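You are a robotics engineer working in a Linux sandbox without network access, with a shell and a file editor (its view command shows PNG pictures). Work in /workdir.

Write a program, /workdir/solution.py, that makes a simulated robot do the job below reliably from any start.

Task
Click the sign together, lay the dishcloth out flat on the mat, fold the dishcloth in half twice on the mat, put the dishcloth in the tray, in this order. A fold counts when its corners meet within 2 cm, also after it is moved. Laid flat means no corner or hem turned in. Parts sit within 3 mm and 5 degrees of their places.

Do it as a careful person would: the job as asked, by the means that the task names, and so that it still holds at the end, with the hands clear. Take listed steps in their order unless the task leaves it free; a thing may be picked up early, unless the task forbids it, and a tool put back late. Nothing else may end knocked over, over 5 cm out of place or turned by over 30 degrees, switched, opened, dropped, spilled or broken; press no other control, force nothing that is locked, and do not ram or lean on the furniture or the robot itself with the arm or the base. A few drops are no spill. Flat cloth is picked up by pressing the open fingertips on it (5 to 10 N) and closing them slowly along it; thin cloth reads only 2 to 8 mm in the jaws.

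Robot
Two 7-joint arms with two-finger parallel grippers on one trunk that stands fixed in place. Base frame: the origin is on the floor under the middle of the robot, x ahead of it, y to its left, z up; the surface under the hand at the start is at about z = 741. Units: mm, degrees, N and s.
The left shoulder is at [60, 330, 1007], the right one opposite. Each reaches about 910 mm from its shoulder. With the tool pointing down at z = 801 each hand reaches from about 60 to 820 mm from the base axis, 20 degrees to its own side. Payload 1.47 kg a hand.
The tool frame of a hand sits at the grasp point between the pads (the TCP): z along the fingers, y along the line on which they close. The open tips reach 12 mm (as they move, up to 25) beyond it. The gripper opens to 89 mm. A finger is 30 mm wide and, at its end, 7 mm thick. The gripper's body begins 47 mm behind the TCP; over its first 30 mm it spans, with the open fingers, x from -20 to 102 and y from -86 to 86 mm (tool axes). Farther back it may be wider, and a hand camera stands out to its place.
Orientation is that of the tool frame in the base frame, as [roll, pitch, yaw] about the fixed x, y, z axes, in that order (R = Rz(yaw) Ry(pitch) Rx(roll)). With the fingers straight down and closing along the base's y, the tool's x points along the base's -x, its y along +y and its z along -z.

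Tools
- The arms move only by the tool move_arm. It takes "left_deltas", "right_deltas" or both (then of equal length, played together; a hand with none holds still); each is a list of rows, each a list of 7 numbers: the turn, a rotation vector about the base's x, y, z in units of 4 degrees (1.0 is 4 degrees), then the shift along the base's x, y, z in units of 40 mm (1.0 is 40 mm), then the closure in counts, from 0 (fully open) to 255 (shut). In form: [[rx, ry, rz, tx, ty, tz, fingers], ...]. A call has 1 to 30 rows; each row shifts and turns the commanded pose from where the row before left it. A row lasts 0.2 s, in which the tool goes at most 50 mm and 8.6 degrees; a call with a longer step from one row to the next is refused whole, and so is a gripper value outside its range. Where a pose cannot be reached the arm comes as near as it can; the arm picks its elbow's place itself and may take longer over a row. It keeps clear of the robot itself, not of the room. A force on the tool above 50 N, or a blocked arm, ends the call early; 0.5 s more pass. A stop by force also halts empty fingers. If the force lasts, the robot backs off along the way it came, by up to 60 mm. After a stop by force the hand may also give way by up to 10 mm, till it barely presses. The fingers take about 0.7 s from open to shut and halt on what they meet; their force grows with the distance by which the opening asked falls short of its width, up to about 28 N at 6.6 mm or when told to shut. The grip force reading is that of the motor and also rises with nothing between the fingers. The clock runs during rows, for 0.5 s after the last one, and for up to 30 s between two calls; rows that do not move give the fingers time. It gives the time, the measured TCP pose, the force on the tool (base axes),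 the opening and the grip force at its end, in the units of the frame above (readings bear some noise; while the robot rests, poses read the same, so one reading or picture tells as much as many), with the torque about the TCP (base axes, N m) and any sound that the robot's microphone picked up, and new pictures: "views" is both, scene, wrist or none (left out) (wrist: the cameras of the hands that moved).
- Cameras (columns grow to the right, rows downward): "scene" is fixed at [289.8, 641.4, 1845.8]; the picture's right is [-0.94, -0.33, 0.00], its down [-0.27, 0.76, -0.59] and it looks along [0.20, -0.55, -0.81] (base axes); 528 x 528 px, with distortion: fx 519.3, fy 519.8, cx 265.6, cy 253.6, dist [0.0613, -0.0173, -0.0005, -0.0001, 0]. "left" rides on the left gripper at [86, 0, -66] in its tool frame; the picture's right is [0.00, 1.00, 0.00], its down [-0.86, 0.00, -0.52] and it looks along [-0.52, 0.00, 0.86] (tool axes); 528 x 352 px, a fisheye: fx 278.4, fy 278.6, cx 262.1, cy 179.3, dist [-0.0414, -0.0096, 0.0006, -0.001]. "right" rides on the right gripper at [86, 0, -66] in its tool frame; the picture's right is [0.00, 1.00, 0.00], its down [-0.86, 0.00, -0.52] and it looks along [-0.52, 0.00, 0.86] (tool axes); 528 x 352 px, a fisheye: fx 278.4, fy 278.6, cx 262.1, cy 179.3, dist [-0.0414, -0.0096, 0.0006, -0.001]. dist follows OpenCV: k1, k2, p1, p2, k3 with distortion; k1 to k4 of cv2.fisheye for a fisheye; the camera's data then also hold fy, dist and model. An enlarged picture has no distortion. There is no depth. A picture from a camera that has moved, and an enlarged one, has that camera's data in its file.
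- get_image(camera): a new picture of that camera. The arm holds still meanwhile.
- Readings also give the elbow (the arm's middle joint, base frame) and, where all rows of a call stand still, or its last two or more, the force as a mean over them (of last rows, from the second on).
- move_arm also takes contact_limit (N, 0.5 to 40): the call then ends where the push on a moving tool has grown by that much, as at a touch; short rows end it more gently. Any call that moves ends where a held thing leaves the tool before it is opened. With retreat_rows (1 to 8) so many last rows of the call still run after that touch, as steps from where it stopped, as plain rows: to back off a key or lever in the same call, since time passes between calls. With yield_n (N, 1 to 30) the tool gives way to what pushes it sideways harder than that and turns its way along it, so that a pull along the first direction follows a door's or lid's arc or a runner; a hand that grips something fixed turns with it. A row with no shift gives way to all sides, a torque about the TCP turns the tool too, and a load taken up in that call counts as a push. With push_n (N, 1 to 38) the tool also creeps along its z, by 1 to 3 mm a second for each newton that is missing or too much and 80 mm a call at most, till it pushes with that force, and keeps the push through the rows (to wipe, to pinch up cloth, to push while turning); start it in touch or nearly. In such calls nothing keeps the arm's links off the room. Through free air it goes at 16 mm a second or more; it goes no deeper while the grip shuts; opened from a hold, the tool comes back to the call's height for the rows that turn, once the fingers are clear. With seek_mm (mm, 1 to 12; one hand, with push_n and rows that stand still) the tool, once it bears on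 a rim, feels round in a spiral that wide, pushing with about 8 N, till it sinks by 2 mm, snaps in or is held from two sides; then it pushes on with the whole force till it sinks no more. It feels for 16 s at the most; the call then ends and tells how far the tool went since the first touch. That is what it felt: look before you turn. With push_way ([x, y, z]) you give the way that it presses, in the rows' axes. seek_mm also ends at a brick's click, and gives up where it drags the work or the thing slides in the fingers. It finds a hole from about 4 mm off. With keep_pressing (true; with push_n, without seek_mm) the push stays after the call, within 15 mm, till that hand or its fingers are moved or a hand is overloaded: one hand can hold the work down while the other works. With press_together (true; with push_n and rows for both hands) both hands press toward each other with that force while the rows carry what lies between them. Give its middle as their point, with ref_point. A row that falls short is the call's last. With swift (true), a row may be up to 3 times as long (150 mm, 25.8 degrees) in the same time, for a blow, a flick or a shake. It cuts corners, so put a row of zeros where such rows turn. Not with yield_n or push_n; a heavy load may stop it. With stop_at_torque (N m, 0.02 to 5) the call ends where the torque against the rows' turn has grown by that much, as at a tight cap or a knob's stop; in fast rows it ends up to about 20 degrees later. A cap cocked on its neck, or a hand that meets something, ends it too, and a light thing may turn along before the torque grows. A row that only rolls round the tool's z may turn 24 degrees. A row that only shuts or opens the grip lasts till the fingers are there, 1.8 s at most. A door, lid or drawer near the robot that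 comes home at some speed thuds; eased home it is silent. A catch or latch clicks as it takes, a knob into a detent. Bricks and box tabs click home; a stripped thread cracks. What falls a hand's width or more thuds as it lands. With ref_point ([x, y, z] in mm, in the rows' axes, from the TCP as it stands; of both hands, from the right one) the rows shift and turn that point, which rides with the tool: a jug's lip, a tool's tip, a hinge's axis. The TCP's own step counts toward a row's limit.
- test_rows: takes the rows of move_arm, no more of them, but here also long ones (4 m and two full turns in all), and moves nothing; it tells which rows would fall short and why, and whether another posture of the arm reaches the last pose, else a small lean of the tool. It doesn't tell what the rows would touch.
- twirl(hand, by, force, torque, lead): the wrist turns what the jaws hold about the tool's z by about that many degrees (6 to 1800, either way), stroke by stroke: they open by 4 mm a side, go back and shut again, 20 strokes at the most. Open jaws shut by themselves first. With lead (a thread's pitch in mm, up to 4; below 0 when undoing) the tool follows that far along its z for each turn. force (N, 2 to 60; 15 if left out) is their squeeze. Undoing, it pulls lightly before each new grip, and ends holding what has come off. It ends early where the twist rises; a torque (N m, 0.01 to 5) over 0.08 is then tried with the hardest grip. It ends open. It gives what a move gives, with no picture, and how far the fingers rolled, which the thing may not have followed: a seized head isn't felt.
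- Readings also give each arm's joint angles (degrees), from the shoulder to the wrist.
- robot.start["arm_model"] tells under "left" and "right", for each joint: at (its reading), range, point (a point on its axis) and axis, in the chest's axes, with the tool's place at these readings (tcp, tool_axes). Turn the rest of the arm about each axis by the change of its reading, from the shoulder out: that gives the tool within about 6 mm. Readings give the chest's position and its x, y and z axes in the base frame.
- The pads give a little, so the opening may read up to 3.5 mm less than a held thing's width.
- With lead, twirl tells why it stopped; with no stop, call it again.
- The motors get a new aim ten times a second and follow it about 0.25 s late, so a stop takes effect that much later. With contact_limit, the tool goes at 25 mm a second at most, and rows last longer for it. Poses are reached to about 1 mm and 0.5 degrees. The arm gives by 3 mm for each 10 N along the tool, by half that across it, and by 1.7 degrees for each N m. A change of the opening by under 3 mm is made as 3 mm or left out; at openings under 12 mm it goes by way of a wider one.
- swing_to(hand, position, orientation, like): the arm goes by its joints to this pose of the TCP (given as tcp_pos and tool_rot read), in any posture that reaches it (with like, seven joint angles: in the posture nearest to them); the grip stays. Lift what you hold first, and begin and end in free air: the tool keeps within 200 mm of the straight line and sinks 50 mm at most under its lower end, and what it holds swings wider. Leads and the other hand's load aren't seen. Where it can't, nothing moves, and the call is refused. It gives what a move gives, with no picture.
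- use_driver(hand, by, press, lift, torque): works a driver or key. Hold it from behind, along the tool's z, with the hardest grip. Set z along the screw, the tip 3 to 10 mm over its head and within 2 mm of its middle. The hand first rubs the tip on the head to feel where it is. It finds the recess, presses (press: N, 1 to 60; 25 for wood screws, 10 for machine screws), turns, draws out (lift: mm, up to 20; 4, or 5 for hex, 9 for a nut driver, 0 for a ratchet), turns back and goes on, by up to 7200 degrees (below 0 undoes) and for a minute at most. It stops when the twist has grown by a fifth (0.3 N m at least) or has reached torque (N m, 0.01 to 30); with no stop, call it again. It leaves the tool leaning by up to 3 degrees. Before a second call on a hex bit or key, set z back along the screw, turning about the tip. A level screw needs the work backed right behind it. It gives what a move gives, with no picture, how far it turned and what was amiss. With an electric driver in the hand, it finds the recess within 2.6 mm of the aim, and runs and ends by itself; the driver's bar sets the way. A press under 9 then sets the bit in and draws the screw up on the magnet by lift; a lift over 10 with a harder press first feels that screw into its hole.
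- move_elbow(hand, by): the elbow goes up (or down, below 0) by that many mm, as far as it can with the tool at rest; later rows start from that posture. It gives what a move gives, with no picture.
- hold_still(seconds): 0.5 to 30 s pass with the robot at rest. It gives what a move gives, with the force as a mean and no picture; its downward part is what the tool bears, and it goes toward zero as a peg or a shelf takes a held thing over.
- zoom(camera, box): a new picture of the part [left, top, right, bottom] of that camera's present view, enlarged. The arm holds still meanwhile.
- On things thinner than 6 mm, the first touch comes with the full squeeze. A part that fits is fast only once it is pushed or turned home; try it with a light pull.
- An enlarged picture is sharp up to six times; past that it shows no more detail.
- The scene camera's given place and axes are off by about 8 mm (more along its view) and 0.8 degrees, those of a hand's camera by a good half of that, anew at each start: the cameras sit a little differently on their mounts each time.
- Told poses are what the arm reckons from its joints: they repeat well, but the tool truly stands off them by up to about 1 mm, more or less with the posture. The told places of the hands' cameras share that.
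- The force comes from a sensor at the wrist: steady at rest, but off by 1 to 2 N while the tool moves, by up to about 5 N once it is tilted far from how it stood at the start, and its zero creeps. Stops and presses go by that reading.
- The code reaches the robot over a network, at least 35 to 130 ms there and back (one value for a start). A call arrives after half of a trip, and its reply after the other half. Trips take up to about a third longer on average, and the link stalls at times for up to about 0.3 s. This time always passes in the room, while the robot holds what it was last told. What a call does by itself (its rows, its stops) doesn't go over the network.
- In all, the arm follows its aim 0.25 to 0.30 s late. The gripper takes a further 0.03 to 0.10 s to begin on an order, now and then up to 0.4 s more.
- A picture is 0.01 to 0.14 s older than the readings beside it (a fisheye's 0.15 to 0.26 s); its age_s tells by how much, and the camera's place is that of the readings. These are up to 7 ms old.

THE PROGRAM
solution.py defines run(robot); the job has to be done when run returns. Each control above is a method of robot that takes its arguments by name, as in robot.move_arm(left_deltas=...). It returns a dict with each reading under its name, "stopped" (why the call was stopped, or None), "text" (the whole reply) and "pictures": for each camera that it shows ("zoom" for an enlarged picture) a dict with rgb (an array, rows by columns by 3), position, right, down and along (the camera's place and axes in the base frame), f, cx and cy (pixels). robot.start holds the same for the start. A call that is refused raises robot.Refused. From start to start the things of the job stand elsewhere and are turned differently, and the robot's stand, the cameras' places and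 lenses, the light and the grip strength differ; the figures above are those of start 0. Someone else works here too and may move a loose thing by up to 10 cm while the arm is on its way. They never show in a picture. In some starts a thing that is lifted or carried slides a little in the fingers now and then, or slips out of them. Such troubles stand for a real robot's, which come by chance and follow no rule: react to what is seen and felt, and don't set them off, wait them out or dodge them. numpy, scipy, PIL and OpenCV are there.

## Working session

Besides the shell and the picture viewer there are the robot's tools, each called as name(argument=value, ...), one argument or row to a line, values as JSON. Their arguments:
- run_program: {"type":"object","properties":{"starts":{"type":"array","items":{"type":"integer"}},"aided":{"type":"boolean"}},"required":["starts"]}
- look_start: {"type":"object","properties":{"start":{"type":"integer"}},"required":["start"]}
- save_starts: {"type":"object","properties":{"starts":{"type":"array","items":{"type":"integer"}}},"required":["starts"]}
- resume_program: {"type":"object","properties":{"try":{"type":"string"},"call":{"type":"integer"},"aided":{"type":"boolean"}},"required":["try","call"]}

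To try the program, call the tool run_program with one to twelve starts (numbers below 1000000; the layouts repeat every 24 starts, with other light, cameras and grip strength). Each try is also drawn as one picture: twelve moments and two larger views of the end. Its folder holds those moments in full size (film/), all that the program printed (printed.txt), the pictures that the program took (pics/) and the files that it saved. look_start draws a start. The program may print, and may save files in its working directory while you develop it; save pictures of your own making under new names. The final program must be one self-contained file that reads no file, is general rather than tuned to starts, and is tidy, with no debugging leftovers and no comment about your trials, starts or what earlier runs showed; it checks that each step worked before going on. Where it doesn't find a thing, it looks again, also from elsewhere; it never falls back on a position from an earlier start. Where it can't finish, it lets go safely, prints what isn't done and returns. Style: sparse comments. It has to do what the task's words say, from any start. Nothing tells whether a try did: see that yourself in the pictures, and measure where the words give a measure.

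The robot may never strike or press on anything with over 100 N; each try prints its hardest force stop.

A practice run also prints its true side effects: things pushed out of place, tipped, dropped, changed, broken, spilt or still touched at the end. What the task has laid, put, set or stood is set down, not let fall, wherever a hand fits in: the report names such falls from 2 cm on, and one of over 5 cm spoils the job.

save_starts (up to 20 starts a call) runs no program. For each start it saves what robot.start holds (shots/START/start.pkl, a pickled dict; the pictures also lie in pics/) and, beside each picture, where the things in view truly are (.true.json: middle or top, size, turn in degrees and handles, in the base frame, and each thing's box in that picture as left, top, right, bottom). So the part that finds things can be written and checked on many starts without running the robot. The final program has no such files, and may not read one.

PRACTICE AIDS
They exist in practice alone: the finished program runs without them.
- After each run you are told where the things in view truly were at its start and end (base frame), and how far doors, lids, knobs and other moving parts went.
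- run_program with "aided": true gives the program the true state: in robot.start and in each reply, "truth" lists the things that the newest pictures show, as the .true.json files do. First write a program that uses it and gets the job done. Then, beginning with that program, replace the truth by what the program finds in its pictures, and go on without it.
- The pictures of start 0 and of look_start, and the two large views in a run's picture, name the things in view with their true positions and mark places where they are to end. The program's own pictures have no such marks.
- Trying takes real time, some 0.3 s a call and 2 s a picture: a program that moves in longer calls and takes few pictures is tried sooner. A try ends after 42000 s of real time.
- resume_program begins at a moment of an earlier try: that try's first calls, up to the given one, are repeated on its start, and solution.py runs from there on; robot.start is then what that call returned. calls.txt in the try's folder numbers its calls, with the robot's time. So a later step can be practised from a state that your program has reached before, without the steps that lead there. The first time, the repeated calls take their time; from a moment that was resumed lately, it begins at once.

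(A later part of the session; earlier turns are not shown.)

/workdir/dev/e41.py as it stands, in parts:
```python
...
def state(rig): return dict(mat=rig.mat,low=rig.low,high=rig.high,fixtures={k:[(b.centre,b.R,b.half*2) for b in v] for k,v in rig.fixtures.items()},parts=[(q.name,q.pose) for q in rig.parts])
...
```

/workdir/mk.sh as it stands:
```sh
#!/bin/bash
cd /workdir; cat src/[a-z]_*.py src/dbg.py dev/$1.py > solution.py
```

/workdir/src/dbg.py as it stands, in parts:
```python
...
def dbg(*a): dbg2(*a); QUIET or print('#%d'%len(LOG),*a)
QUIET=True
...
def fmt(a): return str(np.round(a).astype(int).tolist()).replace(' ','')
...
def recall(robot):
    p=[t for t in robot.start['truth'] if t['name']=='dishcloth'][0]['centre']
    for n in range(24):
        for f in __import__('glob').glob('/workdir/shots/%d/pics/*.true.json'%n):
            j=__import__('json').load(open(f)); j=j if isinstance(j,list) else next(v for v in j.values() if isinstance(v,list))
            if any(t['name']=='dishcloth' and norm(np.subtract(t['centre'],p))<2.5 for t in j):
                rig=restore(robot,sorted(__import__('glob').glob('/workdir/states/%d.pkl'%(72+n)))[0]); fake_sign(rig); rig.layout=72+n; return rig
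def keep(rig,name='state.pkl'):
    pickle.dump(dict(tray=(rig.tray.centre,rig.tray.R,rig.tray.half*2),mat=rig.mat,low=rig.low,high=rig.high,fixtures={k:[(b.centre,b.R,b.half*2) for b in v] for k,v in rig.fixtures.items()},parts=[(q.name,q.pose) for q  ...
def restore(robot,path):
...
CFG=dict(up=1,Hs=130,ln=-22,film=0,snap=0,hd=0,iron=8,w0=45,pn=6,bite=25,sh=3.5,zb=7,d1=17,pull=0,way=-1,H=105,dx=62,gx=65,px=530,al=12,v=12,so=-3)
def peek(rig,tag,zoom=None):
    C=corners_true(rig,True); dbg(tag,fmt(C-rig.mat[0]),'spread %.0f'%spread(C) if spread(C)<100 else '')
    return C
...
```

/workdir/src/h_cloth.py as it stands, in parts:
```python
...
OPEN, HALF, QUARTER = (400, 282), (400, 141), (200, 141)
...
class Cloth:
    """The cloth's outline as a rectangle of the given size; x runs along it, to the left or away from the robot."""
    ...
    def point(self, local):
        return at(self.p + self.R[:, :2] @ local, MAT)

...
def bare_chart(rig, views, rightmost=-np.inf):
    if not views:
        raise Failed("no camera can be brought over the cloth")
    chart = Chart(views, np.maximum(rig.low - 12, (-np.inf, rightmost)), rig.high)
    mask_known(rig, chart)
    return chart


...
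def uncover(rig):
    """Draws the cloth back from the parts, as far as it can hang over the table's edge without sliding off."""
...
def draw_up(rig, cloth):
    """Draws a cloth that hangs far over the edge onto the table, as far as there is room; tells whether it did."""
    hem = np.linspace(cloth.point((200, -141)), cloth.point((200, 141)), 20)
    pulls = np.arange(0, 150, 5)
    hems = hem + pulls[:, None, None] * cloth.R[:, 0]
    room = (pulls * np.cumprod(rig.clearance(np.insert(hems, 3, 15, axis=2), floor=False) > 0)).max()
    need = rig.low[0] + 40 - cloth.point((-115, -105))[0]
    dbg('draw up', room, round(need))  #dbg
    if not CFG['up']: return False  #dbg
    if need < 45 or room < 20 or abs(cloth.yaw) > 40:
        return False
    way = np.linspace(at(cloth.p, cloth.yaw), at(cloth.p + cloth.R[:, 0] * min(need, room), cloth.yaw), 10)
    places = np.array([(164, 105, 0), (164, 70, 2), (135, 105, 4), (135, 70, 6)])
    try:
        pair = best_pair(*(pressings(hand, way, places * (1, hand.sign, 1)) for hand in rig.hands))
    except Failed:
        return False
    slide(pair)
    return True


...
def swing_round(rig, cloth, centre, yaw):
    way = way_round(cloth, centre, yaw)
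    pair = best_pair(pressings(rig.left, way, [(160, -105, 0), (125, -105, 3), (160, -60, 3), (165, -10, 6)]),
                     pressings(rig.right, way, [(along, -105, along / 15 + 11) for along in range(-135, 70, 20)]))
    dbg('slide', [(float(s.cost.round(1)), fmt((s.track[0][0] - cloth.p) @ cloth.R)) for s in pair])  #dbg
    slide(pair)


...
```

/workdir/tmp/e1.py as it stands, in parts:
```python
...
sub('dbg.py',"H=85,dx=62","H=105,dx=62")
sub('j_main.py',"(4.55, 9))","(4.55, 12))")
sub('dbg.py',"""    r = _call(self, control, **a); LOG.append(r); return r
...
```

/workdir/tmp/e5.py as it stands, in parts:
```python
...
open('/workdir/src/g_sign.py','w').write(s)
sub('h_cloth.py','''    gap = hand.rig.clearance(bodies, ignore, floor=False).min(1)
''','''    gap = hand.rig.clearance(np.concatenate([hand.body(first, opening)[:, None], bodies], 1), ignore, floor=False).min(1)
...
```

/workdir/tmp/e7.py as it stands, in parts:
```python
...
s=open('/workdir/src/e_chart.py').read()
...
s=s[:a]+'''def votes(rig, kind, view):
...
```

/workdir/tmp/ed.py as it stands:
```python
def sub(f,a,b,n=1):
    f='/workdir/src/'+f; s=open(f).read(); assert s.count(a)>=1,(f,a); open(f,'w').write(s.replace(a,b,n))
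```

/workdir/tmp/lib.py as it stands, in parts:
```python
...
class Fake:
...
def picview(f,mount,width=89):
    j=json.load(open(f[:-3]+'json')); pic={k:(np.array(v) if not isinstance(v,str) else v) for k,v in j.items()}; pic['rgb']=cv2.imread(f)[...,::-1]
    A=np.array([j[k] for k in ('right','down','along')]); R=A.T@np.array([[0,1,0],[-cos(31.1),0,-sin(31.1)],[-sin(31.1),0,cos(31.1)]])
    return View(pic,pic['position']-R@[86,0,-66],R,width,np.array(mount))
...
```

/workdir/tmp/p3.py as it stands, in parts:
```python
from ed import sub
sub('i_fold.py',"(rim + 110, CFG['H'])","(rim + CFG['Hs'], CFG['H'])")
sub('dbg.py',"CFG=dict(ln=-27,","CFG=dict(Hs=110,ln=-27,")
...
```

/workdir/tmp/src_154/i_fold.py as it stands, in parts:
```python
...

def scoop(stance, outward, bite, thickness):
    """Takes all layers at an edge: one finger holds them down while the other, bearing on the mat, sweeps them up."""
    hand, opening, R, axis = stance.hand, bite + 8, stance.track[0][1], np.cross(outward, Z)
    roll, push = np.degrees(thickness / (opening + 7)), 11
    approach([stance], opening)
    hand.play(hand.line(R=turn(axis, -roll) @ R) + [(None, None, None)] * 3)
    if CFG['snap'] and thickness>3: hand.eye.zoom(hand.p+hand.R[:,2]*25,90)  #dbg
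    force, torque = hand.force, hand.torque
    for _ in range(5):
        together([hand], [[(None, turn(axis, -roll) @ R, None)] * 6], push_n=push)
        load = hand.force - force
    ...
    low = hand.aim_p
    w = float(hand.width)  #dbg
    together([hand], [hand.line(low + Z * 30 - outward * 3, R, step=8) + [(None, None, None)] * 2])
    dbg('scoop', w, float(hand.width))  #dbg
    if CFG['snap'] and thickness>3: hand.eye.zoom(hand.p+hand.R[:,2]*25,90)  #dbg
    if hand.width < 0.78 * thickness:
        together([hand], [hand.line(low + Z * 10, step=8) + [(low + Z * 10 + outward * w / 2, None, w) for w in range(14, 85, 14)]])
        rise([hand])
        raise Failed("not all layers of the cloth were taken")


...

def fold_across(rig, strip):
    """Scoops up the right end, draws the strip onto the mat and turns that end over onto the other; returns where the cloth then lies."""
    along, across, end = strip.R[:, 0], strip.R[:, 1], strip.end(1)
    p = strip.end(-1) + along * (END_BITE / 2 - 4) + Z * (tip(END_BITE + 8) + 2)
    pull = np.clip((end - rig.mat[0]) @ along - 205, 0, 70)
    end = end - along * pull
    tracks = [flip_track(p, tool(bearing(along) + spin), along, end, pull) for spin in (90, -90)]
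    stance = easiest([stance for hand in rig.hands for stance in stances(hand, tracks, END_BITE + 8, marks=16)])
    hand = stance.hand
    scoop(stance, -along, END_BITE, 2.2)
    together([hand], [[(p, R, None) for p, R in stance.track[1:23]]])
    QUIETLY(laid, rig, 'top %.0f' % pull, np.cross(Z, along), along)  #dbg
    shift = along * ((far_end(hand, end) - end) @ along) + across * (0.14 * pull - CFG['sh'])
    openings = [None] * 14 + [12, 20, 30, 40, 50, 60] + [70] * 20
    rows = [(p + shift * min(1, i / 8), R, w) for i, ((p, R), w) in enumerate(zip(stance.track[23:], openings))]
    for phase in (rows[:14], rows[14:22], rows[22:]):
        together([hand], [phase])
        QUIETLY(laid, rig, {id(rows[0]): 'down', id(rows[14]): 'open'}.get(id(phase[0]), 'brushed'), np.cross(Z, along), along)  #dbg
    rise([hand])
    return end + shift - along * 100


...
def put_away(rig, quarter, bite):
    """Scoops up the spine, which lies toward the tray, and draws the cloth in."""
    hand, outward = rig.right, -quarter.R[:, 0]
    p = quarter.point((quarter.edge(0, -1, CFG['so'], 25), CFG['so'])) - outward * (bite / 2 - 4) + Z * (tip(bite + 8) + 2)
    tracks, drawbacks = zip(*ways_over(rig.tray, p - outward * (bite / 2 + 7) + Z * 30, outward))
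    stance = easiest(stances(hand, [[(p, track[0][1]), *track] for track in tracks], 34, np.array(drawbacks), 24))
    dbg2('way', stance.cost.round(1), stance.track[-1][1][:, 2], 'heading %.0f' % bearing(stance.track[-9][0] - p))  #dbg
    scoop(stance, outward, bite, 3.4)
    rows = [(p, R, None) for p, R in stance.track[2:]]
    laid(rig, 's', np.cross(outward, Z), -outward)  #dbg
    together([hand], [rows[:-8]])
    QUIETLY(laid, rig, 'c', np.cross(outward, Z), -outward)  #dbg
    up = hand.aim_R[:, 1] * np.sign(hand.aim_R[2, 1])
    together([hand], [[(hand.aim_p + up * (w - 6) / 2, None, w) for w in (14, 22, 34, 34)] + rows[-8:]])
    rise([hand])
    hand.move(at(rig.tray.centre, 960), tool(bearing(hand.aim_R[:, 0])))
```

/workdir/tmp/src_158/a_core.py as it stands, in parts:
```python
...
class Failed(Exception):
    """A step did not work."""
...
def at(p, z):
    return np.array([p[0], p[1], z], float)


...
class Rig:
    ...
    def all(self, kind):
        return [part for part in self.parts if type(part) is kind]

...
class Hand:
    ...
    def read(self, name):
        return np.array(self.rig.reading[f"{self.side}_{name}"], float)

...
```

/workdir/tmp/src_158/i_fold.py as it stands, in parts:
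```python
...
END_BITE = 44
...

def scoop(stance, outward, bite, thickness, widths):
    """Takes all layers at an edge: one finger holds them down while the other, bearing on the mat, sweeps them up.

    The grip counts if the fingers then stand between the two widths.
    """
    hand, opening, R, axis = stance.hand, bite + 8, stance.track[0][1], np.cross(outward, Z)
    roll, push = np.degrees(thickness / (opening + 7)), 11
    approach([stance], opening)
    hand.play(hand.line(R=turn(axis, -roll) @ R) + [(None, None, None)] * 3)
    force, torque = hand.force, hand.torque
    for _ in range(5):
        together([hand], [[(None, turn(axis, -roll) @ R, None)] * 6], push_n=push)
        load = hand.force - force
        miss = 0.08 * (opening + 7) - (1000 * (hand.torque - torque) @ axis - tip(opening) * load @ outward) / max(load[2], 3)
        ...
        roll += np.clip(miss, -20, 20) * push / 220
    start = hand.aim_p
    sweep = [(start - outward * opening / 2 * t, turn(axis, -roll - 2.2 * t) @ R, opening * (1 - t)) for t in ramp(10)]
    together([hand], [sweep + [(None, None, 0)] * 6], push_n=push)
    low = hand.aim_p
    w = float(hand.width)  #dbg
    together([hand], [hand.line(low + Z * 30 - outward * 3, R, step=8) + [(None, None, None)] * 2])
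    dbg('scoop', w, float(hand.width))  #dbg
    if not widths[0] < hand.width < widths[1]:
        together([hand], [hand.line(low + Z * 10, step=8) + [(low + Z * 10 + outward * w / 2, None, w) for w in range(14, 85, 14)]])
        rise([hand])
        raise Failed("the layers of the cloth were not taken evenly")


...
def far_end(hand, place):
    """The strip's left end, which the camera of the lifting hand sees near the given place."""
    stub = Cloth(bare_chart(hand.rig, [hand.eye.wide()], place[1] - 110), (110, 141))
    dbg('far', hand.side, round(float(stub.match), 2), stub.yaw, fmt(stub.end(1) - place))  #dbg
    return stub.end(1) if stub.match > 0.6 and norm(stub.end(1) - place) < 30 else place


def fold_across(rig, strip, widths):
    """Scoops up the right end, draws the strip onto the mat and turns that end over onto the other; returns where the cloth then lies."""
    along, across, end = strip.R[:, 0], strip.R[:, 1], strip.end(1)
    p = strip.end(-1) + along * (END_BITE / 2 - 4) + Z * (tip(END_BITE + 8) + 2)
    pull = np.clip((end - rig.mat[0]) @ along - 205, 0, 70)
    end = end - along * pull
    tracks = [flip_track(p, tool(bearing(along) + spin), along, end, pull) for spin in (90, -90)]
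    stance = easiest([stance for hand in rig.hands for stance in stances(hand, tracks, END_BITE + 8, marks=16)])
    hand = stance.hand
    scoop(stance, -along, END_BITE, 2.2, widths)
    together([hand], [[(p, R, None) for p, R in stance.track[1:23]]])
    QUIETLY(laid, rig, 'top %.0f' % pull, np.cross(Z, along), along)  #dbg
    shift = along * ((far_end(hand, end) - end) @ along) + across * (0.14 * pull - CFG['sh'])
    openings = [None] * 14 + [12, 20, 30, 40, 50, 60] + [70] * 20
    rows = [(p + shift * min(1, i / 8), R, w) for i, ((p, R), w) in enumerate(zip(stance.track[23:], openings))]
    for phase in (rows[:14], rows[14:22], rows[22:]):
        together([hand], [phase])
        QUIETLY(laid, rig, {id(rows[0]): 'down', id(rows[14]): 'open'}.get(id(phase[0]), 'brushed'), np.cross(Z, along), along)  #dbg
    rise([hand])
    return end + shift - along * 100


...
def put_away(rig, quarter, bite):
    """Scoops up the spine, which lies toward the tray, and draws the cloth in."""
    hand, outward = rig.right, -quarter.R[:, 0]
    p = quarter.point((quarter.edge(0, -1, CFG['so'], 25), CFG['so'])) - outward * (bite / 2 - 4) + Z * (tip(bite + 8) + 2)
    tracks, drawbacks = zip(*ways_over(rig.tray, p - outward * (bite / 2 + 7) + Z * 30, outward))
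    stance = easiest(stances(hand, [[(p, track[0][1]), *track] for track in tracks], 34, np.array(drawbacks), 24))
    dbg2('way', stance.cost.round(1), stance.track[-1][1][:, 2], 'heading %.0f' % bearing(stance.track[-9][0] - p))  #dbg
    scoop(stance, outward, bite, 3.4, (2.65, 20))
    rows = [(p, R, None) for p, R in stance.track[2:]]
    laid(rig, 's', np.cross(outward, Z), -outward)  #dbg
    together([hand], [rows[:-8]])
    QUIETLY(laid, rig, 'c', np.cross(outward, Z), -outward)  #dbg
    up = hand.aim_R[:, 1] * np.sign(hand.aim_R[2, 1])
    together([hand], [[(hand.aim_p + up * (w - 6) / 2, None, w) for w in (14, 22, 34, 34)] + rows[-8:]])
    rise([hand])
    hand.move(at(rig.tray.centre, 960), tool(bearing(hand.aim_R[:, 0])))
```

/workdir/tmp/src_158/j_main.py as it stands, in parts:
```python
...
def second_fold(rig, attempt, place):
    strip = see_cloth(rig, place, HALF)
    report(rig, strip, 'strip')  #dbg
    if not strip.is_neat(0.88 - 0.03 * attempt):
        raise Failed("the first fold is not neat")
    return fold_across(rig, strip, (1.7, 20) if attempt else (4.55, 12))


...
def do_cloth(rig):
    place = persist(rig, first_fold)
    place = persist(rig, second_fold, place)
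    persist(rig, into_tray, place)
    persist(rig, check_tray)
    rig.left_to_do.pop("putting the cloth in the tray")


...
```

```bash
cd /workdir/tmp && python3 - <<'P'
from ed import sub
sub('h_cloth.py','''    need = rig.low[0] + 40 - cloth.point((-115, -105))[0]
    dbg('draw up', room, round(need))  #dbg
    if not CFG['up']: return False  #dbg
    if need < 45 or room < 20 or abs(cloth.yaw) > 40:
        return False
    way = np.linspace(at(cloth.p, cloth.yaw), at(cloth.p + cloth.R[:, 0] * min(need, room), cloth.yaw), 10)
''','''    pull = min(room, rig.mat[0][0] + 150 - hem[0, 0])
    dbg('draw up', room, round(pull))  #dbg
    if not CFG['up']: return False  #dbg
    if pull < 25 or abs(cloth.yaw) > 40:
        return False
    way = np.linspace(at(cloth.p, cloth.yaw), at(cloth.p + cloth.R[:, 0] * pull, cloth.yaw), 10)
''')
P
cat > t_up.py <<'P'
from lib import *
import sys
class Go(Exception): pass
def slide(pair): raise Go(pair)
for d in sys.argv[1:]:
    d='/workdir/'+d
    if not glob.glob(d+'/state.pkl'): continue
    rig=restore(Fake(0),d+'/state.pkl')
    fs=sorted(glob.glob(d+'/pics/*.png')); n=lambda f:int(f.split('/')[-1][:3])
    trip=[(fs[i-2],fs[i-1]) for i,f in enumerate(fs) if i>3 and f.endswith('scene.png') and fs[i-1].endswith('right.png') and fs[i-2].endswith('left.png') and n(f)-n(fs[i-1])==1]
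    L=[l for l in open(d+'/log.txt') if re.match(r'#\d+ (open|cover) \[\[',l) and ' y' not in l]
    for k,(l,(a,b)) in enumerate(zip(L,trip)):
        if 'cover' in l: continue
        views=[picview(f,h.eye.mount) for f,h in zip((a,b),rig.hands)]
        c=Cloth(bare_chart(rig,views),OPEN); t=time.time()
        try: print(d.split('/')[-1],draw_up(rig,c),open('log.txt').read().split('\n')[-2])
        except Go as g:
            pair=g.args[0]; sh=pair[0].track[-1][0]-pair[0].track[0][0]
            c.p=c.p+sh
            try: swing_round(rig,c,rig.mat[0],rig.mat[1]+90)
            except Go as g2: nxt=open('log.txt').read().split('\n')[-2]
            except Failed as w: nxt=str(w)
            print(d.split('/')[-1],fmt(sh),[(float(s.cost.round(1)),fmt((s.track[-1][0]-c.p)@c.R)) for s in pair],nxt,'%.0fs'%(time.time()-t))
        break
P
python3 t_up.py $(cd ..; ls -d runs/15[578]_start*) 2>&1 | cut -c1-230
```

```text
Traceback (most recent call last):
  File "<string>", line 224, in call
AttributeError: 'Fake' object has no attribute 'swing_to'

During handling of the above exception, another exception occurred:

Traceback (most recent call last):
  File "/workdir/tmp/t_up.py", line 16, in <module>
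    try: print(d.split('/')[-1],draw_up(rig,c),open('log.txt').read().split('\n')[-2])
                                ~~~~~~~^^^^^^^
  File "<string>", line 2206, in draw_up
  File "<string>", line 2161, in slide
  File "<string>", line 2134, in approach
  File "<string>", line 417, in park
  File "<string>", line 403, in go
  File "<string>", line 383, in swing
  File "<string>", line 2604, in _logged
  File "<string>", line 225, in call
AttributeError: 'Fake' object has no attribute 'Refused'
```

```bash
cd /workdir/tmp && sed -i 's/^def slide(pair): raise Go(pair)/def _s(pair): raise Go(pair)\nimport lib; lib.slide=_s/' t_up.py && python3 t_up.py $(cd ..; ls -d runs/15[578]_start*) 2>&1 | cut -c1-230
```

```text
155_start132 [95,-11,0] [(0.0, '[164,105,24]'), (0.2, '[164,-105,24]')] #0 slide [(0.4, '[160,-105,24]'), (5.7, '[-95,-105,24]')] 2s
155_start139 False #0 draw up 0 -51
155_start143 [53,5,0] [(0.0, '[164,105,24]'), (7.3, '[158,-111,28]')] #0 slide [(0.2, '[160,-105,24]'), (4.8, '[-95,-105,24]')] 2s
155_start148 [39,-13,0] [(0.0, '[164,105,24]'), (0.0, '[164,-105,24]')] #0 slide [(3.2, '[160,-60,24]'), (4.9, '[-95,-105,24]')] 2s
155_start156 [99,-11,0] [(0.0, '[164,105,24]'), (0.2, '[164,-105,24]')] #0 slide [(0.4, '[160,-105,24]'), (5.5, '[-95,-105,24]')] 2s
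155_start157 [86,-26,0] [(0.0, '[164,105,24]'), (0.0, '[164,-105,24]')] #0 slide [(0.2, '[160,-105,24]'), (10.5, '[-95,-105,24]')] 2s
155_start158 [106,-44,0] [(0.0, '[164,105,24]'), (4.8, '[135,-105,24]')] #0 slide [(0.7, '[160,-105,24]'), (14.2, '[-81,-111,28]')] 2s
155_start159 False #0 draw up 145 -46
155_start160 [61,-4,0] [(0.0, '[164,105,24]'), (1.7, '[164,-105,24]')] #0 slide [(0.2, '[160,-105,24]'), (4.9, '[-95,-105,24]')] 2s
155_start161 False #0 draw up 65 19
155_start162 False #0 draw up 70 -27
157_start146 [88,-5,0] [(0.0, '[164,105,24]'), (1.1, '[164,-105,24]')] #0 slide [(0.5, '[160,-105,24]'), (4.9, '[-95,-105,24]')] 2s
157_start148 [39,-13,0] [(0.0, '[164,105,24]'), (0.0, '[164,-105,24]')] #0 slide [(3.2, '[160,-60,24]'), (4.9, '[-95,-105,24]')] 2s
157_start156 [99,-11,0] [(0.0, '[164,105,24]'), (0.1, '[164,-105,24]')] #0 slide [(0.4, '[160,-105,24]'), (5.6, '[-95,-105,24]')] 2s
157_start163 False #0 draw up 0 -55
157_start164 [59,3,0] [(0.0, '[164,105,24]'), (7.3, '[158,-111,28]')] #0 slide [(0.2, '[160,-105,24]'), (6.6, '[-95,-105,24]')] 2s
157_start165 False #0 draw up 145 -60
157_start166 False #0 draw up 0 0
157_start167 [55,5,0] [(0.0, '[164,105,24]'), (7.3, '[158,-111,28]')] #0 slide [(0.2, '[160,-105,24]'), (4.8, '[-95,-105,24]')] 2s
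157_start169 [51,0,0] [(0.0, '[164,105,24]'), (7.3, '[158,-111,28]')] #0 slide [(1.3, '[160,-105,24]'), (4.8, '[-95,-105,24]')] 2s
157_start171 [59,4,0] [(0.0, '[164,105,24]'), (0.0, '[164,-105,24]')] #0 slide [(0.2, '[160,-105,24]'), (4.9, '[-95,-105,24]')] 2s
158_start146 [89,-5,0] [(0.0, '[164,105,24]'), (0.9, '[164,-105,24]')] #0 slide [(0.5, '[160,-105,24]'), (4.9, '[-95,-105,24]')] 2s
158_start168 [85,-31,0] [(0.0, '[164,105,24]'), (0.0, '[164,-105,24]')] #0 slide [(6.2, '[165,-10,24]'), (6.2, '[-75,-105,24]')] 2s
158_start170 [88,-6,0] [(0.0, '[164,105,24]'), (0.5, '[164,-105,24]')] #0 slide [(0.5, '[160,-105,24]'), (4.9, '[-95,-105,24]')] 2s
158_start172 [39,-13,0] [(0.0, '[164,105,24]'), (0.0, '[164,-105,24]')] #0 slide [(3.2, '[160,-60,24]'), (4.9, '[-95,-105,24]')] 2s
158_start173 [48,11,0] [(0.0, '[164,105,24]'), (7.3, '[158,-111,28]')] #0 slide [(0.2, '[160,-105,24]'), (6.1, '[-95,-105,24]')] 2s
158_start174 [80,-13,0] [(0.0, '[164,105,24]'), (7.4, '[158,-111,28]')] #0 slide [(0.7, '[160,-105,24]'), (7.5, '[-95,-105,24]')] 2s
158_start175 [66,-22,0] [(0.0, '[164,105,24]'), (0.0, '[164,-105,24]')] #0 slide [(3.2, '[160,-60,24]'), (13.3, '[-75,-105,24]')] 2s
158_start176 [103,-39,0] [(0.0, '[164,105,24]'), (0.0, '[164,-105,24]')] #0 slide [(6.3, '[165,-10,24]'), (6.2, '[-75,-105,24]')] 2s
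158_start177 False #0 draw up 70 -84
158_start178 False #0 draw up 40 -33
158_start179 False #0 draw up 10 10
158_start180 [103,-12,0] [(0.0, '[164,105,24]'), (0.1, '[164,-105,24]')] #0 slide [(0.4, '[160,-105,24]'), (5.6, '[-95,-105,24]')] 2s
```

```bash
cd /workdir && python3 - <<'P'
import glob,re,numpy as np
rows=[]
for d in sorted(glob.glob('runs/1[2-5]?_start*')):
    try: L=open(d+'/log.txt').read()
    except: continue
    if 'quarter m' not in L or 'strip m' not in L: continue
    seg=L[L.index('strip m'):L.index('quarter m')]
    sc=re.findall(r'scoop (\S+) (\S+)\n',seg); st=re.findall(r'B-T left,right (\S+) (\S+)',seg)
    q=re.findall(r'quarter m\S+ a\S+ yaw \S+ (\S+) SPREAD (\d+)',L); t=re.findall(r'tray m.*SPREAD (\d+)',L)
    if not sc or not q: continue
    if len(sc)>1 or float(sc[0][1])<4.55: print(d[5:],sc,[s[1] for s in st],q[0],q[-1][1],t)
    rows.append(float(sc[0][1]))
print(len(rows),np.histogram(rows,[0,2,3,4,4.55,5,6,7,8,9,12,30])[0])
P
```

```text
127_start83 [('3.1', '3.1')] ['[4,-7]'] ('[[0,-2,-2],[-2,21,-3],[-3,10,10]]', '23') 23 ['69']
136_start72 [('8.5', '4.4')] ['[7,-5]'] ('[[0,-4,-2],[4,3,1],[11,14,7]]', '23') 23 ['12']
136_start79 [('8.4', '3.9')] ['[4,-4]'] ('[[-1,-1,-1],[7,35,-1],[14,40,2]]', '44') 44 ['34']
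139_start72 [('6.8', '2.4')] ['[6,-7]'] ('[[66,90,-2],[-5,-13,-25],[0,-20,-25]]', '131') 131 []
142_start98 [('5.7', '2.7')] ['[-32,5]'] ('[[1,8,-2],[35,8,11],[1,-6,1]]', '38') 38 ['46']
142_start99 [('7.6', '3.2')] ['[-1,-9]'] ('[[-1,-3,-2],[2,21,8],[-5,7,12]]', '27') 27 ['52']
147_start148 [('8.8', '4.0')] ['[0,7]'] ('[[37,14,0],[25,29,0],[28,12,3]]', '39') 39 ['39']
149_start73 [('8.7', '3.7')] ['[2,-4]'] ('[[1,-3,-2],[13,9,10],[28,-10,18]]', '35') 34 ['15']
149_start83 [('8.7', '3.7')] ['[2,-2]'] ('[[2,1,-1],[4,11,1],[17,-6,21]]', '29') 29 ['7']
150_start78 [('8.8', '4.1')] ['[5,-6]'] ('[[3,-5,-1],[-12,14,1],[-1,4,13]]', '23') 24 ['24']
150_start90 [('6.0', '3.2')] ['[0,11]'] ('[[62,-11,0],[14,-74,4],[28,-46,18]]', '79') 88 ['64']
156_start94 [('9.8', '9.4'), ('6.2', '4.3')] ['[5,-7]', '[13,-2]'] ('[[1,-5,-2],[17,15,-1],[21,19,10]]', '34') 31 ['24']
158_start179 [('7.2', '3.2'), ('7.6', '3.6')] ['[6,-6]', '[4,29]'] ('[[0,-2,-2],[-5,16,5],[-3,-21,3]]', '38') 37 ['27']
245 [  0   2   7   3   9  66 143   9   0   6   0]
```

```bash
cd /workdir && ls runs/158_start179/pics/*.png | tail -32 | xargs -n1 basename | tr '\n' ' '; ls runs/156_start94/pics/*.png | tail -32 | xargs -n1 basename | tr '\n' ' '; cat tmp/c5.py
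```

```text
385_scene.png 401_left.png 407_right.png 408_scene.png 411_right.png 414_right.png 436_left.png 443_right.png 444_scene.png 464_left.png 469_right.png 470_scene.png 484_scene.png 486_left.png 488_scene.png 490_scene.png 492_scene.png 497_right.png 500_right.png 505_left.png 510_right.png 511_scene.png 512_zoom.png 535_left.png 541_right.png 542_scene.png 550_scene.png 554_scene.png 562_right.png 565_right.png 566_scene.png 567_zoom.png 035_left.png 042_right.png 043_scene.png 046_right.png 050_right.png 078_left.png 084_right.png 085_scene.png 103_left.png 109_right.png 110_scene.png 123_scene.png 125_right.png 127_scene.png 129_scene.png 131_scene.png 137_right.png 141_right.png 145_left.png 151_right.png 152_scene.png 153_zoom.png 178_left.png 185_right.png 186_scene.png 194_scene.png 197_scene.png 205_right.png 208_right.png 209_scene.png 210_zoom.png 211_scene.png import sys,glob,numpy as np
for r in sys.argv[1:]:
  for d in sorted(glob.glob('/workdir/runs/%s_start*'%r)):
    try: L=[l.split()[1:] for l in open(d+'/log.txt')]
    except OSError: continue
    g=lambda k,n=None:[w for w in L if w and w[0]==k and (n is None or len(w)==n)]
    def t(f):
        try: return f()
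        except (IndexError,ValueError,SyntaxError): return '-'
    F=lambda a:str(a).replace(' ','')
    lay=lambda k:[w for w in g(k,3) if w[2][0]=='y'][-1]
    Q=[w for w in g('quarter') if 'SPREAD' in w]; T=[w for w in g('tray') if 'SPREAD' in w]
    print(d.split('start')[-1],t(lambda:g('CFG')[0][1].replace('=','')),t(lambda:''.join(g('pinch')[-1][1:])),t(lambda:''.join([w for w in g('strip') if 'yaw' in w][-1][-2:])),t(lambda:g('far')[-1][1][0]),'p'+t(lambda:g('top')[-1][1]),'sc',' '.join('%.0f/%.0f'%(float(w[1]),float(w[2])) for w in g('scoop')),
      'O',t(lambda:F(eval(lay('open')[1])[2])),'drag',t(lambda:int(lay('brushed')[2][1:])-int(lay('open')[2][1:])),'Q',t(lambda:F(eval(Q[0][-3])[1:])),t(lambda:Q[0][-1]),'>',t(lambda:Q[-1][-3]),t(lambda:Q[-1][-1]),'T',t(lambda:T[-1][-3]),t(lambda:T[-1][-1]),t(lambda:T[-1][1]))
```

```bash
cd /workdir && rm -f tmp/a.png && python3 - <<'P'
import cv2,numpy as np
ims=[cv2.imread(f) for f in ('runs/158_start179/pics/443_right.png','runs/158_start179/pics/469_right.png','runs/156_start94/pics/084_right.png','runs/156_start94/pics/109_right.png')]
ims=[cv2.resize(np.uint8(255*(i[70:250,200:440]/255)**.8),None,fx=3,fy=3,interpolation=cv2.INTER_CUBIC) for i in ims]
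cv2.imwrite('tmp/a.png',np.vstack([np.hstack(ims[:2]),np.hstack(ims[2:])]))
P
```

```text
(no output)
```

View /workdir/tmp/a.png

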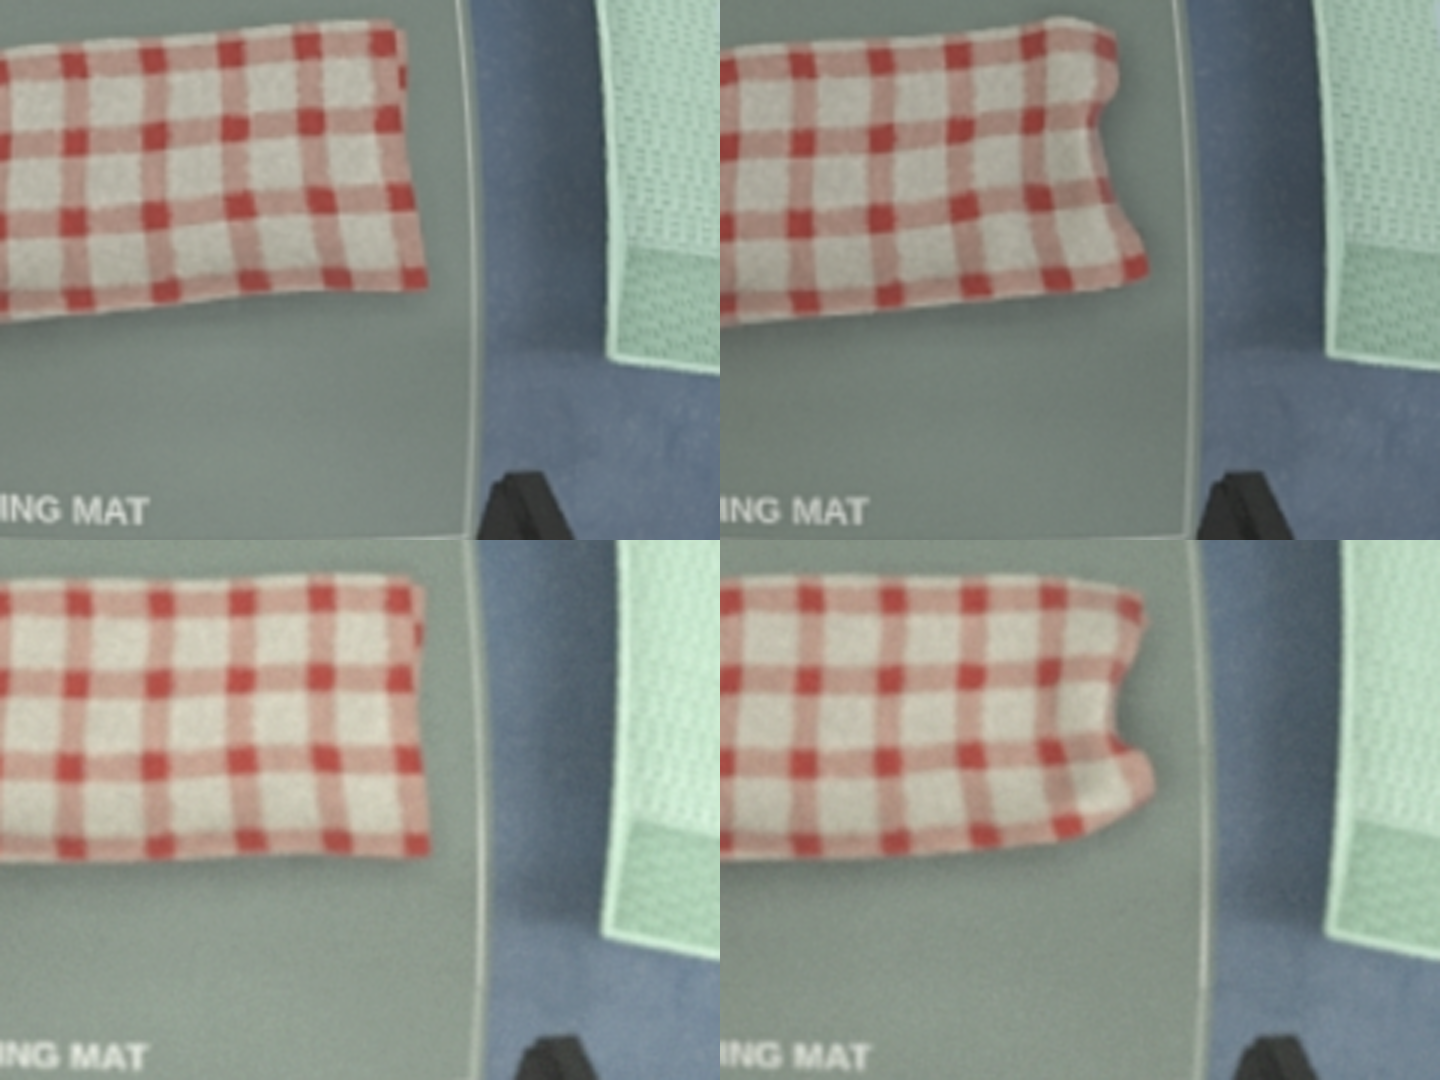

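```bash
cd /workdir && python3 - <<'P'
import glob,re,numpy as np
N=[]
for d in sorted(glob.glob('runs/1[3-5]?_start*')):
    try: L=open(d+'/log.txt').read()
    except: continue
    if 'quarter m' not in L or 'strip m' not in L: continue
    seg=L[L.index('strip m'):L.index('quarter m')]
    sc=re.findall(r'scoop (\S+) (\S+)\n',seg); st=re.findall(r'B-T left,right (\S+) (\S+)',seg)
    ph=[re.findall(r' %s (?:\d+ )?(\[\[.*\]\])'%k,seg) for k in ('top','down','open','brushed')]
    if not sc or not all(ph[1:]): continue
    v=[np.array(eval(p[-1]))[1:] if p else np.zeros((2,3),int) for p in ph]; miss=re.findall(r'miss (\S+) roll (\S+) .*\] \[(.*)\]',seg)
    side=re.findall(r'far (\w)',seg)
    if float(sc[-1][1])<4.55: print(d[5:],side,sc,st[-1],*[str(a.tolist()).replace(' ','') for a in v],miss[-1][:2])
    elif int(d[5:8])>=143: N.append(v+[np.array([eval(s) for s in st[-1]])[:,[0,1,1]]])
N=np.array(N); print(len(N)); 
for k in range(5): print(np.median(N[:,k],0).round().tolist(),N[:,k].std(0).round().tolist())
P
```

```text
136_start72 [] [('8.5', '4.4')] ('[1,-4]', '[7,-5]') [[15,-220,144],[20,-209,138]] [[11,-74,20],[14,-62,14]] [[5,3,1],[13,-10,17]] [[5,3,0],[13,-5,12]] ('-3.5', '2.35')
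136_start79 [] [('8.4', '3.9')] ('[-1,-2]', '[4,-4]') [[16,-204,156],[21,-193,153]] [[13,-46,28],[22,-37,26]] [[13,31,14],[19,6,18]] [[12,34,-1],[18,21,9]] ('-3.7', '2.14')
142_start98 ['0'] [('5.7', '2.7')] ('[1,8]', '[-32,5]') [[34,-212,135],[25,-244,83]] [[31,-58,12],[8,-90,24]] [[36,2,15],[-3,-70,33]] [[35,7,9],[1,-6,1]] ('-2.2', '2.14')
142_start99 ['0'] [('7.6', '3.2')] ('[-2,-4]', '[-1,-9]') [[5,-215,144],[-3,-212,137]] [[-4,-69,19],[-10,-72,11]] [[4,21,8],[-3,3,17]] [[4,21,8],[-3,9,10]] ('15.0', '3.52')
147_start148 ['r'] [('8.8', '4.0')] ('[38,7]', '[0,7]') [[28,-218,153],[26,-196,141]] [[31,-74,25],[37,-45,7]] [[29,26,0],[26,-17,4]] [[29,26,0],[26,7,3]] ('-2.9', '2.14')
149_start73 ['l'] [('8.7', '3.7')] ('[1,-4]', '[2,-4]') [[17,-215,150],[20,-202,146]] [[20,-68,24],[26,-59,20]] [[16,5,17],[26,-24,15]] [[14,8,11],[33,-1,14]] ('2.5', '3.53')
149_start83 ['l'] [('8.7', '3.7')] ('[1,2]', '[2,-2]') [[16,-213,149],[16,-200,145]] [[15,-71,24],[22,-66,21]] [[6,7,15],[39,-58,45]] [[4,9,13],[20,-12,21]] ('3.7', '3.14')
150_start78 ['l'] [('8.8', '4.1')] ('[3,-4]', '[5,-6]') [[4,-207,154],[10,-196,152]] [[-2,-67,31],[5,-61,29]] [[-10,15,6],[1,-13,18]] [[-11,14,1],[-4,5,7]] ('-2.4', '3.17')
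150_start90 ['l'] [('6.0', '3.2')] ('[56,-9]', '[0,11]') [[28,-222,138],[24,-199,137]] [[23,-73,13],[34,-45,12]] [[19,-74,3],[32,-47,18]] [[20,-72,4],[32,-44,18]] ('-3.9', '3.30')
156_start94 ['r'] [('9.8', '9.4'), ('6.2', '4.3')] ('[-1,-5]', '[13,-2]') [[34,-221,159],[38,-209,141]] [[29,-84,34],[36,-73,15]] [[20,13,2],[27,1,18]] [[17,14,-1],[22,19,9]] ('-1.0', '1.74')
158_start179 ['l'] [('7.2', '3.2'), ('7.6', '3.6')] ('[0,-2]', '[4,29]') [[15,-223,133],[10,-193,144]] [[-11,-72,11],[-4,-57,19]] [[-3,16,5],[-7,-41,5]] [[-3,17,5],[-4,-22,3]] ('0.8', '3.86')
136
[[11.0, -224.0, 138.0], [12.0, -219.0, 130.0]] [[6.0, 6.0, 4.0], [7.0, 8.0, 6.0]]
[[3.0, -72.0, 15.0], [7.0, -72.0, 8.0]] [[6.0, 5.0, 3.0], [6.0, 7.0, 2.0]]
[[4.0, -2.0, 2.0], [8.0, -10.0, 16.0]] [[4.0, 3.0, 2.0], [4.0, 11.0, 4.0]]
[[4.0, -1.0, 2.0], [8.0, 5.0, 8.0]] [[4.0, 3.0, 1.0], [5.0, 12.0, 5.0]]
[[-1.0, -4.0, -4.0], [4.0, -7.0, -7.0]] [[2.0, 2.0, 2.0], [1.0, 1.0, 1.0]]
```

```bash
cd /workdir/tmp && python3 - <<'P'
from ed import sub
sub('i_fold.py','''def scoop(stance, outward, bite, thickness, widths):
    """Takes all layers at an edge: one finger holds them down while the other, bearing on the mat, sweeps them up.

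    The grip counts if the fingers then stand between the two widths.
    """
''','''def scoop(stance, outward, bite, thickness):
    """Takes all layers at an edge: one finger holds them down while the other, bearing on the mat, sweeps them up."""
''')
sub('i_fold.py','''    if not widths[0] < hand.width < widths[1]:''','''    if not 2.65 < hand.width < 20:''')
sub('i_fold.py','''raise Failed("the layers of the cloth were not taken evenly")''','''raise Failed("not all layers of the cloth were taken")''')
sub('i_fold.py','''def fold_across(rig, strip, widths):''','''def fold_across(rig, strip):''')
sub('i_fold.py','''    scoop(stance, -along, END_BITE, 2.2, widths)
''','''    scoop(stance, -along, END_BITE, 2.2)
    overrun = 8 * (hand.width < 4.55)  # a thin pleat unrolls farther than a thick one
''')
sub('i_fold.py','''    shift = along * ((far_end(hand, end) - end) @ along) +''','''    shift = along * ((far_end(hand, end) - end) @ along - overrun) +''')
sub('i_fold.py','''    scoop(stance, outward, bite, 3.4, (2.65, 20))''','''    scoop(stance, outward, bite, 3.4)''')
sub('j_main.py','''fold_across(rig, strip, (1.7, 20) if attempt else (4.55, 12))''','''fold_across(rig, strip)''')
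P
cd ..; for r in 151 152 153 154 155 156 157 158; do echo -n "$r: "; for d in runs/${r}_start*; do grep -m1 -oE "B-T left,right .*" $d/log.txt | cut -d' ' -f3- | tr -d ' ' | tr '\n' ' '; done; echo; done; for r in 155 157 158; do python3 tmp/c5.py $r | sed -E 's/^([0-9]+) .* Q (\S+) (\S+) > (\S+) (\S+) T (\S+) (\S+) .*/\1:\3>\5,\7/' | cut -c1-16 | tr '\n' ' '; echo; done
```

```text
151: [2,-3][5,-4] [-1,-5][6,-8] [-2,-2][5,-8] [0,-5][2,-7] [-2,-2][6,-5] [-1,-5][5,-7] [0,-4][3,-6] [-1,-4][4,-8] [2,-7][5,-6] [3,-7][4,-7] [-1,-5][5,-7] [-1,-6][6,-7] 
152: [-1,-4][6,-6] [-2,-5][6,-7] [-3,-1][3,-7] [-1,-6][5,-7] [-1,-5][5,-7] [-2,-2][5,-7] [0,-6][5,-8] [-2,-5][4,-7] [-2,-4][4,-6] [1,-7][4,-7] [-1,-6][5,-7] [0,-5][4,-8] 
153: [0,-4][4,-6] [-2,-4][5,-8] [-1,0][1,-5] [-2,-6][6,-7] [-1,-5][4,-6] [0,-2][4,-5] [-1,-5][5,-7] [-1,-5][4,-8] [-1,-5][5,-7] [0,-6][5,-6] [-2,-5][4,-7] [-1,-6][5,-6] 
154: [-1,-3][4,-5] [0,-4][5,-8] [-2,-1][3,-7] [0,-4][5,-6] [0,-5][5,-7] [-1,-2][6,-6] [0,-5][5,-7] [-1,-4][4,-6] [-2,-5][5,-6] [1,-7][5,-8] [-1,-5][5,-7] [-1,-6][5,-6] 
155: [1,-5][3,-3] [-2,-5][4,-8] [1,-2][3,-4] [-1,0][0,-5] [0,-4][5,-7] [1,-5][4,-5] [2,-3][6,-6] [-1,-3][3,-6] [-1,-4][4,-6] [-1,-4][5,-7] [-3,-3][6,-6] 
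156: [1,-3][6,-5] [-3,-4][4,-7] [-2,0][5,-7] [0,-5][2,-7] [1,-4][5,-7] [-3,-2][5,-7] [0,-4][3,-7] [-2,-5][3,-6] [-2,-5][6,-8] [2,-6][5,-6] [0,-5][5,-7] [-1,-6][5,-7] 
157: [0,-2][3,-4] [1,-2][3,-5] [4,-2][3,-4] [-2,-4][5,-7] [1,-2][4,-5] [-3,-4][4,-10] [0,-5][5,-8] [1,-3][4,-4] [1,-6][4,-6] [-2,-1][1,-6] 
158: [-1,-3][2,-5] [-2,-1][5,-7] [0,-3][5,-5] [2,-6][4,-6] [-2,-1][2,-6] [0,-5][4,-7] [-1,-4][5,-6] [-2,-4][5,-7] [0,-5][5,-8] [1,-2][6,-6] [4,-6][3,-6] 
132:16>13,10 139:17>15,10 143:16>12,12 146:->-,- 148:17>8,65 156:20>17,21 157:15>13,11 158:12>10,11 159:13>12,8 160:17>15,11 161:13>12,9 162:15>13,8 
146:25>21,18 148:17>12,14 156:15>13,17 163:14>12,11 164:17>15,17 165:18>10,7 166:18>13,9 167:17>13,11 168:->-,- 169:15>13,11 170:->-,- 171:19>12,7 
146:24>19,16 168:16>14,14 170:18>11,14 172:14>12,8 173:18>10,8 174:12>12,10 175:->-,- 176:14>12,12 177:13>11,9 178:13>9,13 179:38>37,27 180:16>11,8 
```

```bash
cd /workdir && cat > dev/e76.py <<'P'
def run(robot):
    global QUIET; c=CFG; QUIET=True
    rig=recall(robot); keep(rig); rig.left_to_do=collections.defaultdict(int,{"putting the cloth in the tray":0})
    c.update(up=0)
    try:
        for _ in range(1 if rig.layout in (72,79,80,85,86,74) else 2): rig.uncovered=False; uncover(rig)
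        do_cloth(rig)
    except (Failed,Hopeless) as why: print('FAILED',why); peek(rig,'end')
P
./mk.sh e76
```

```text
(no output)
```

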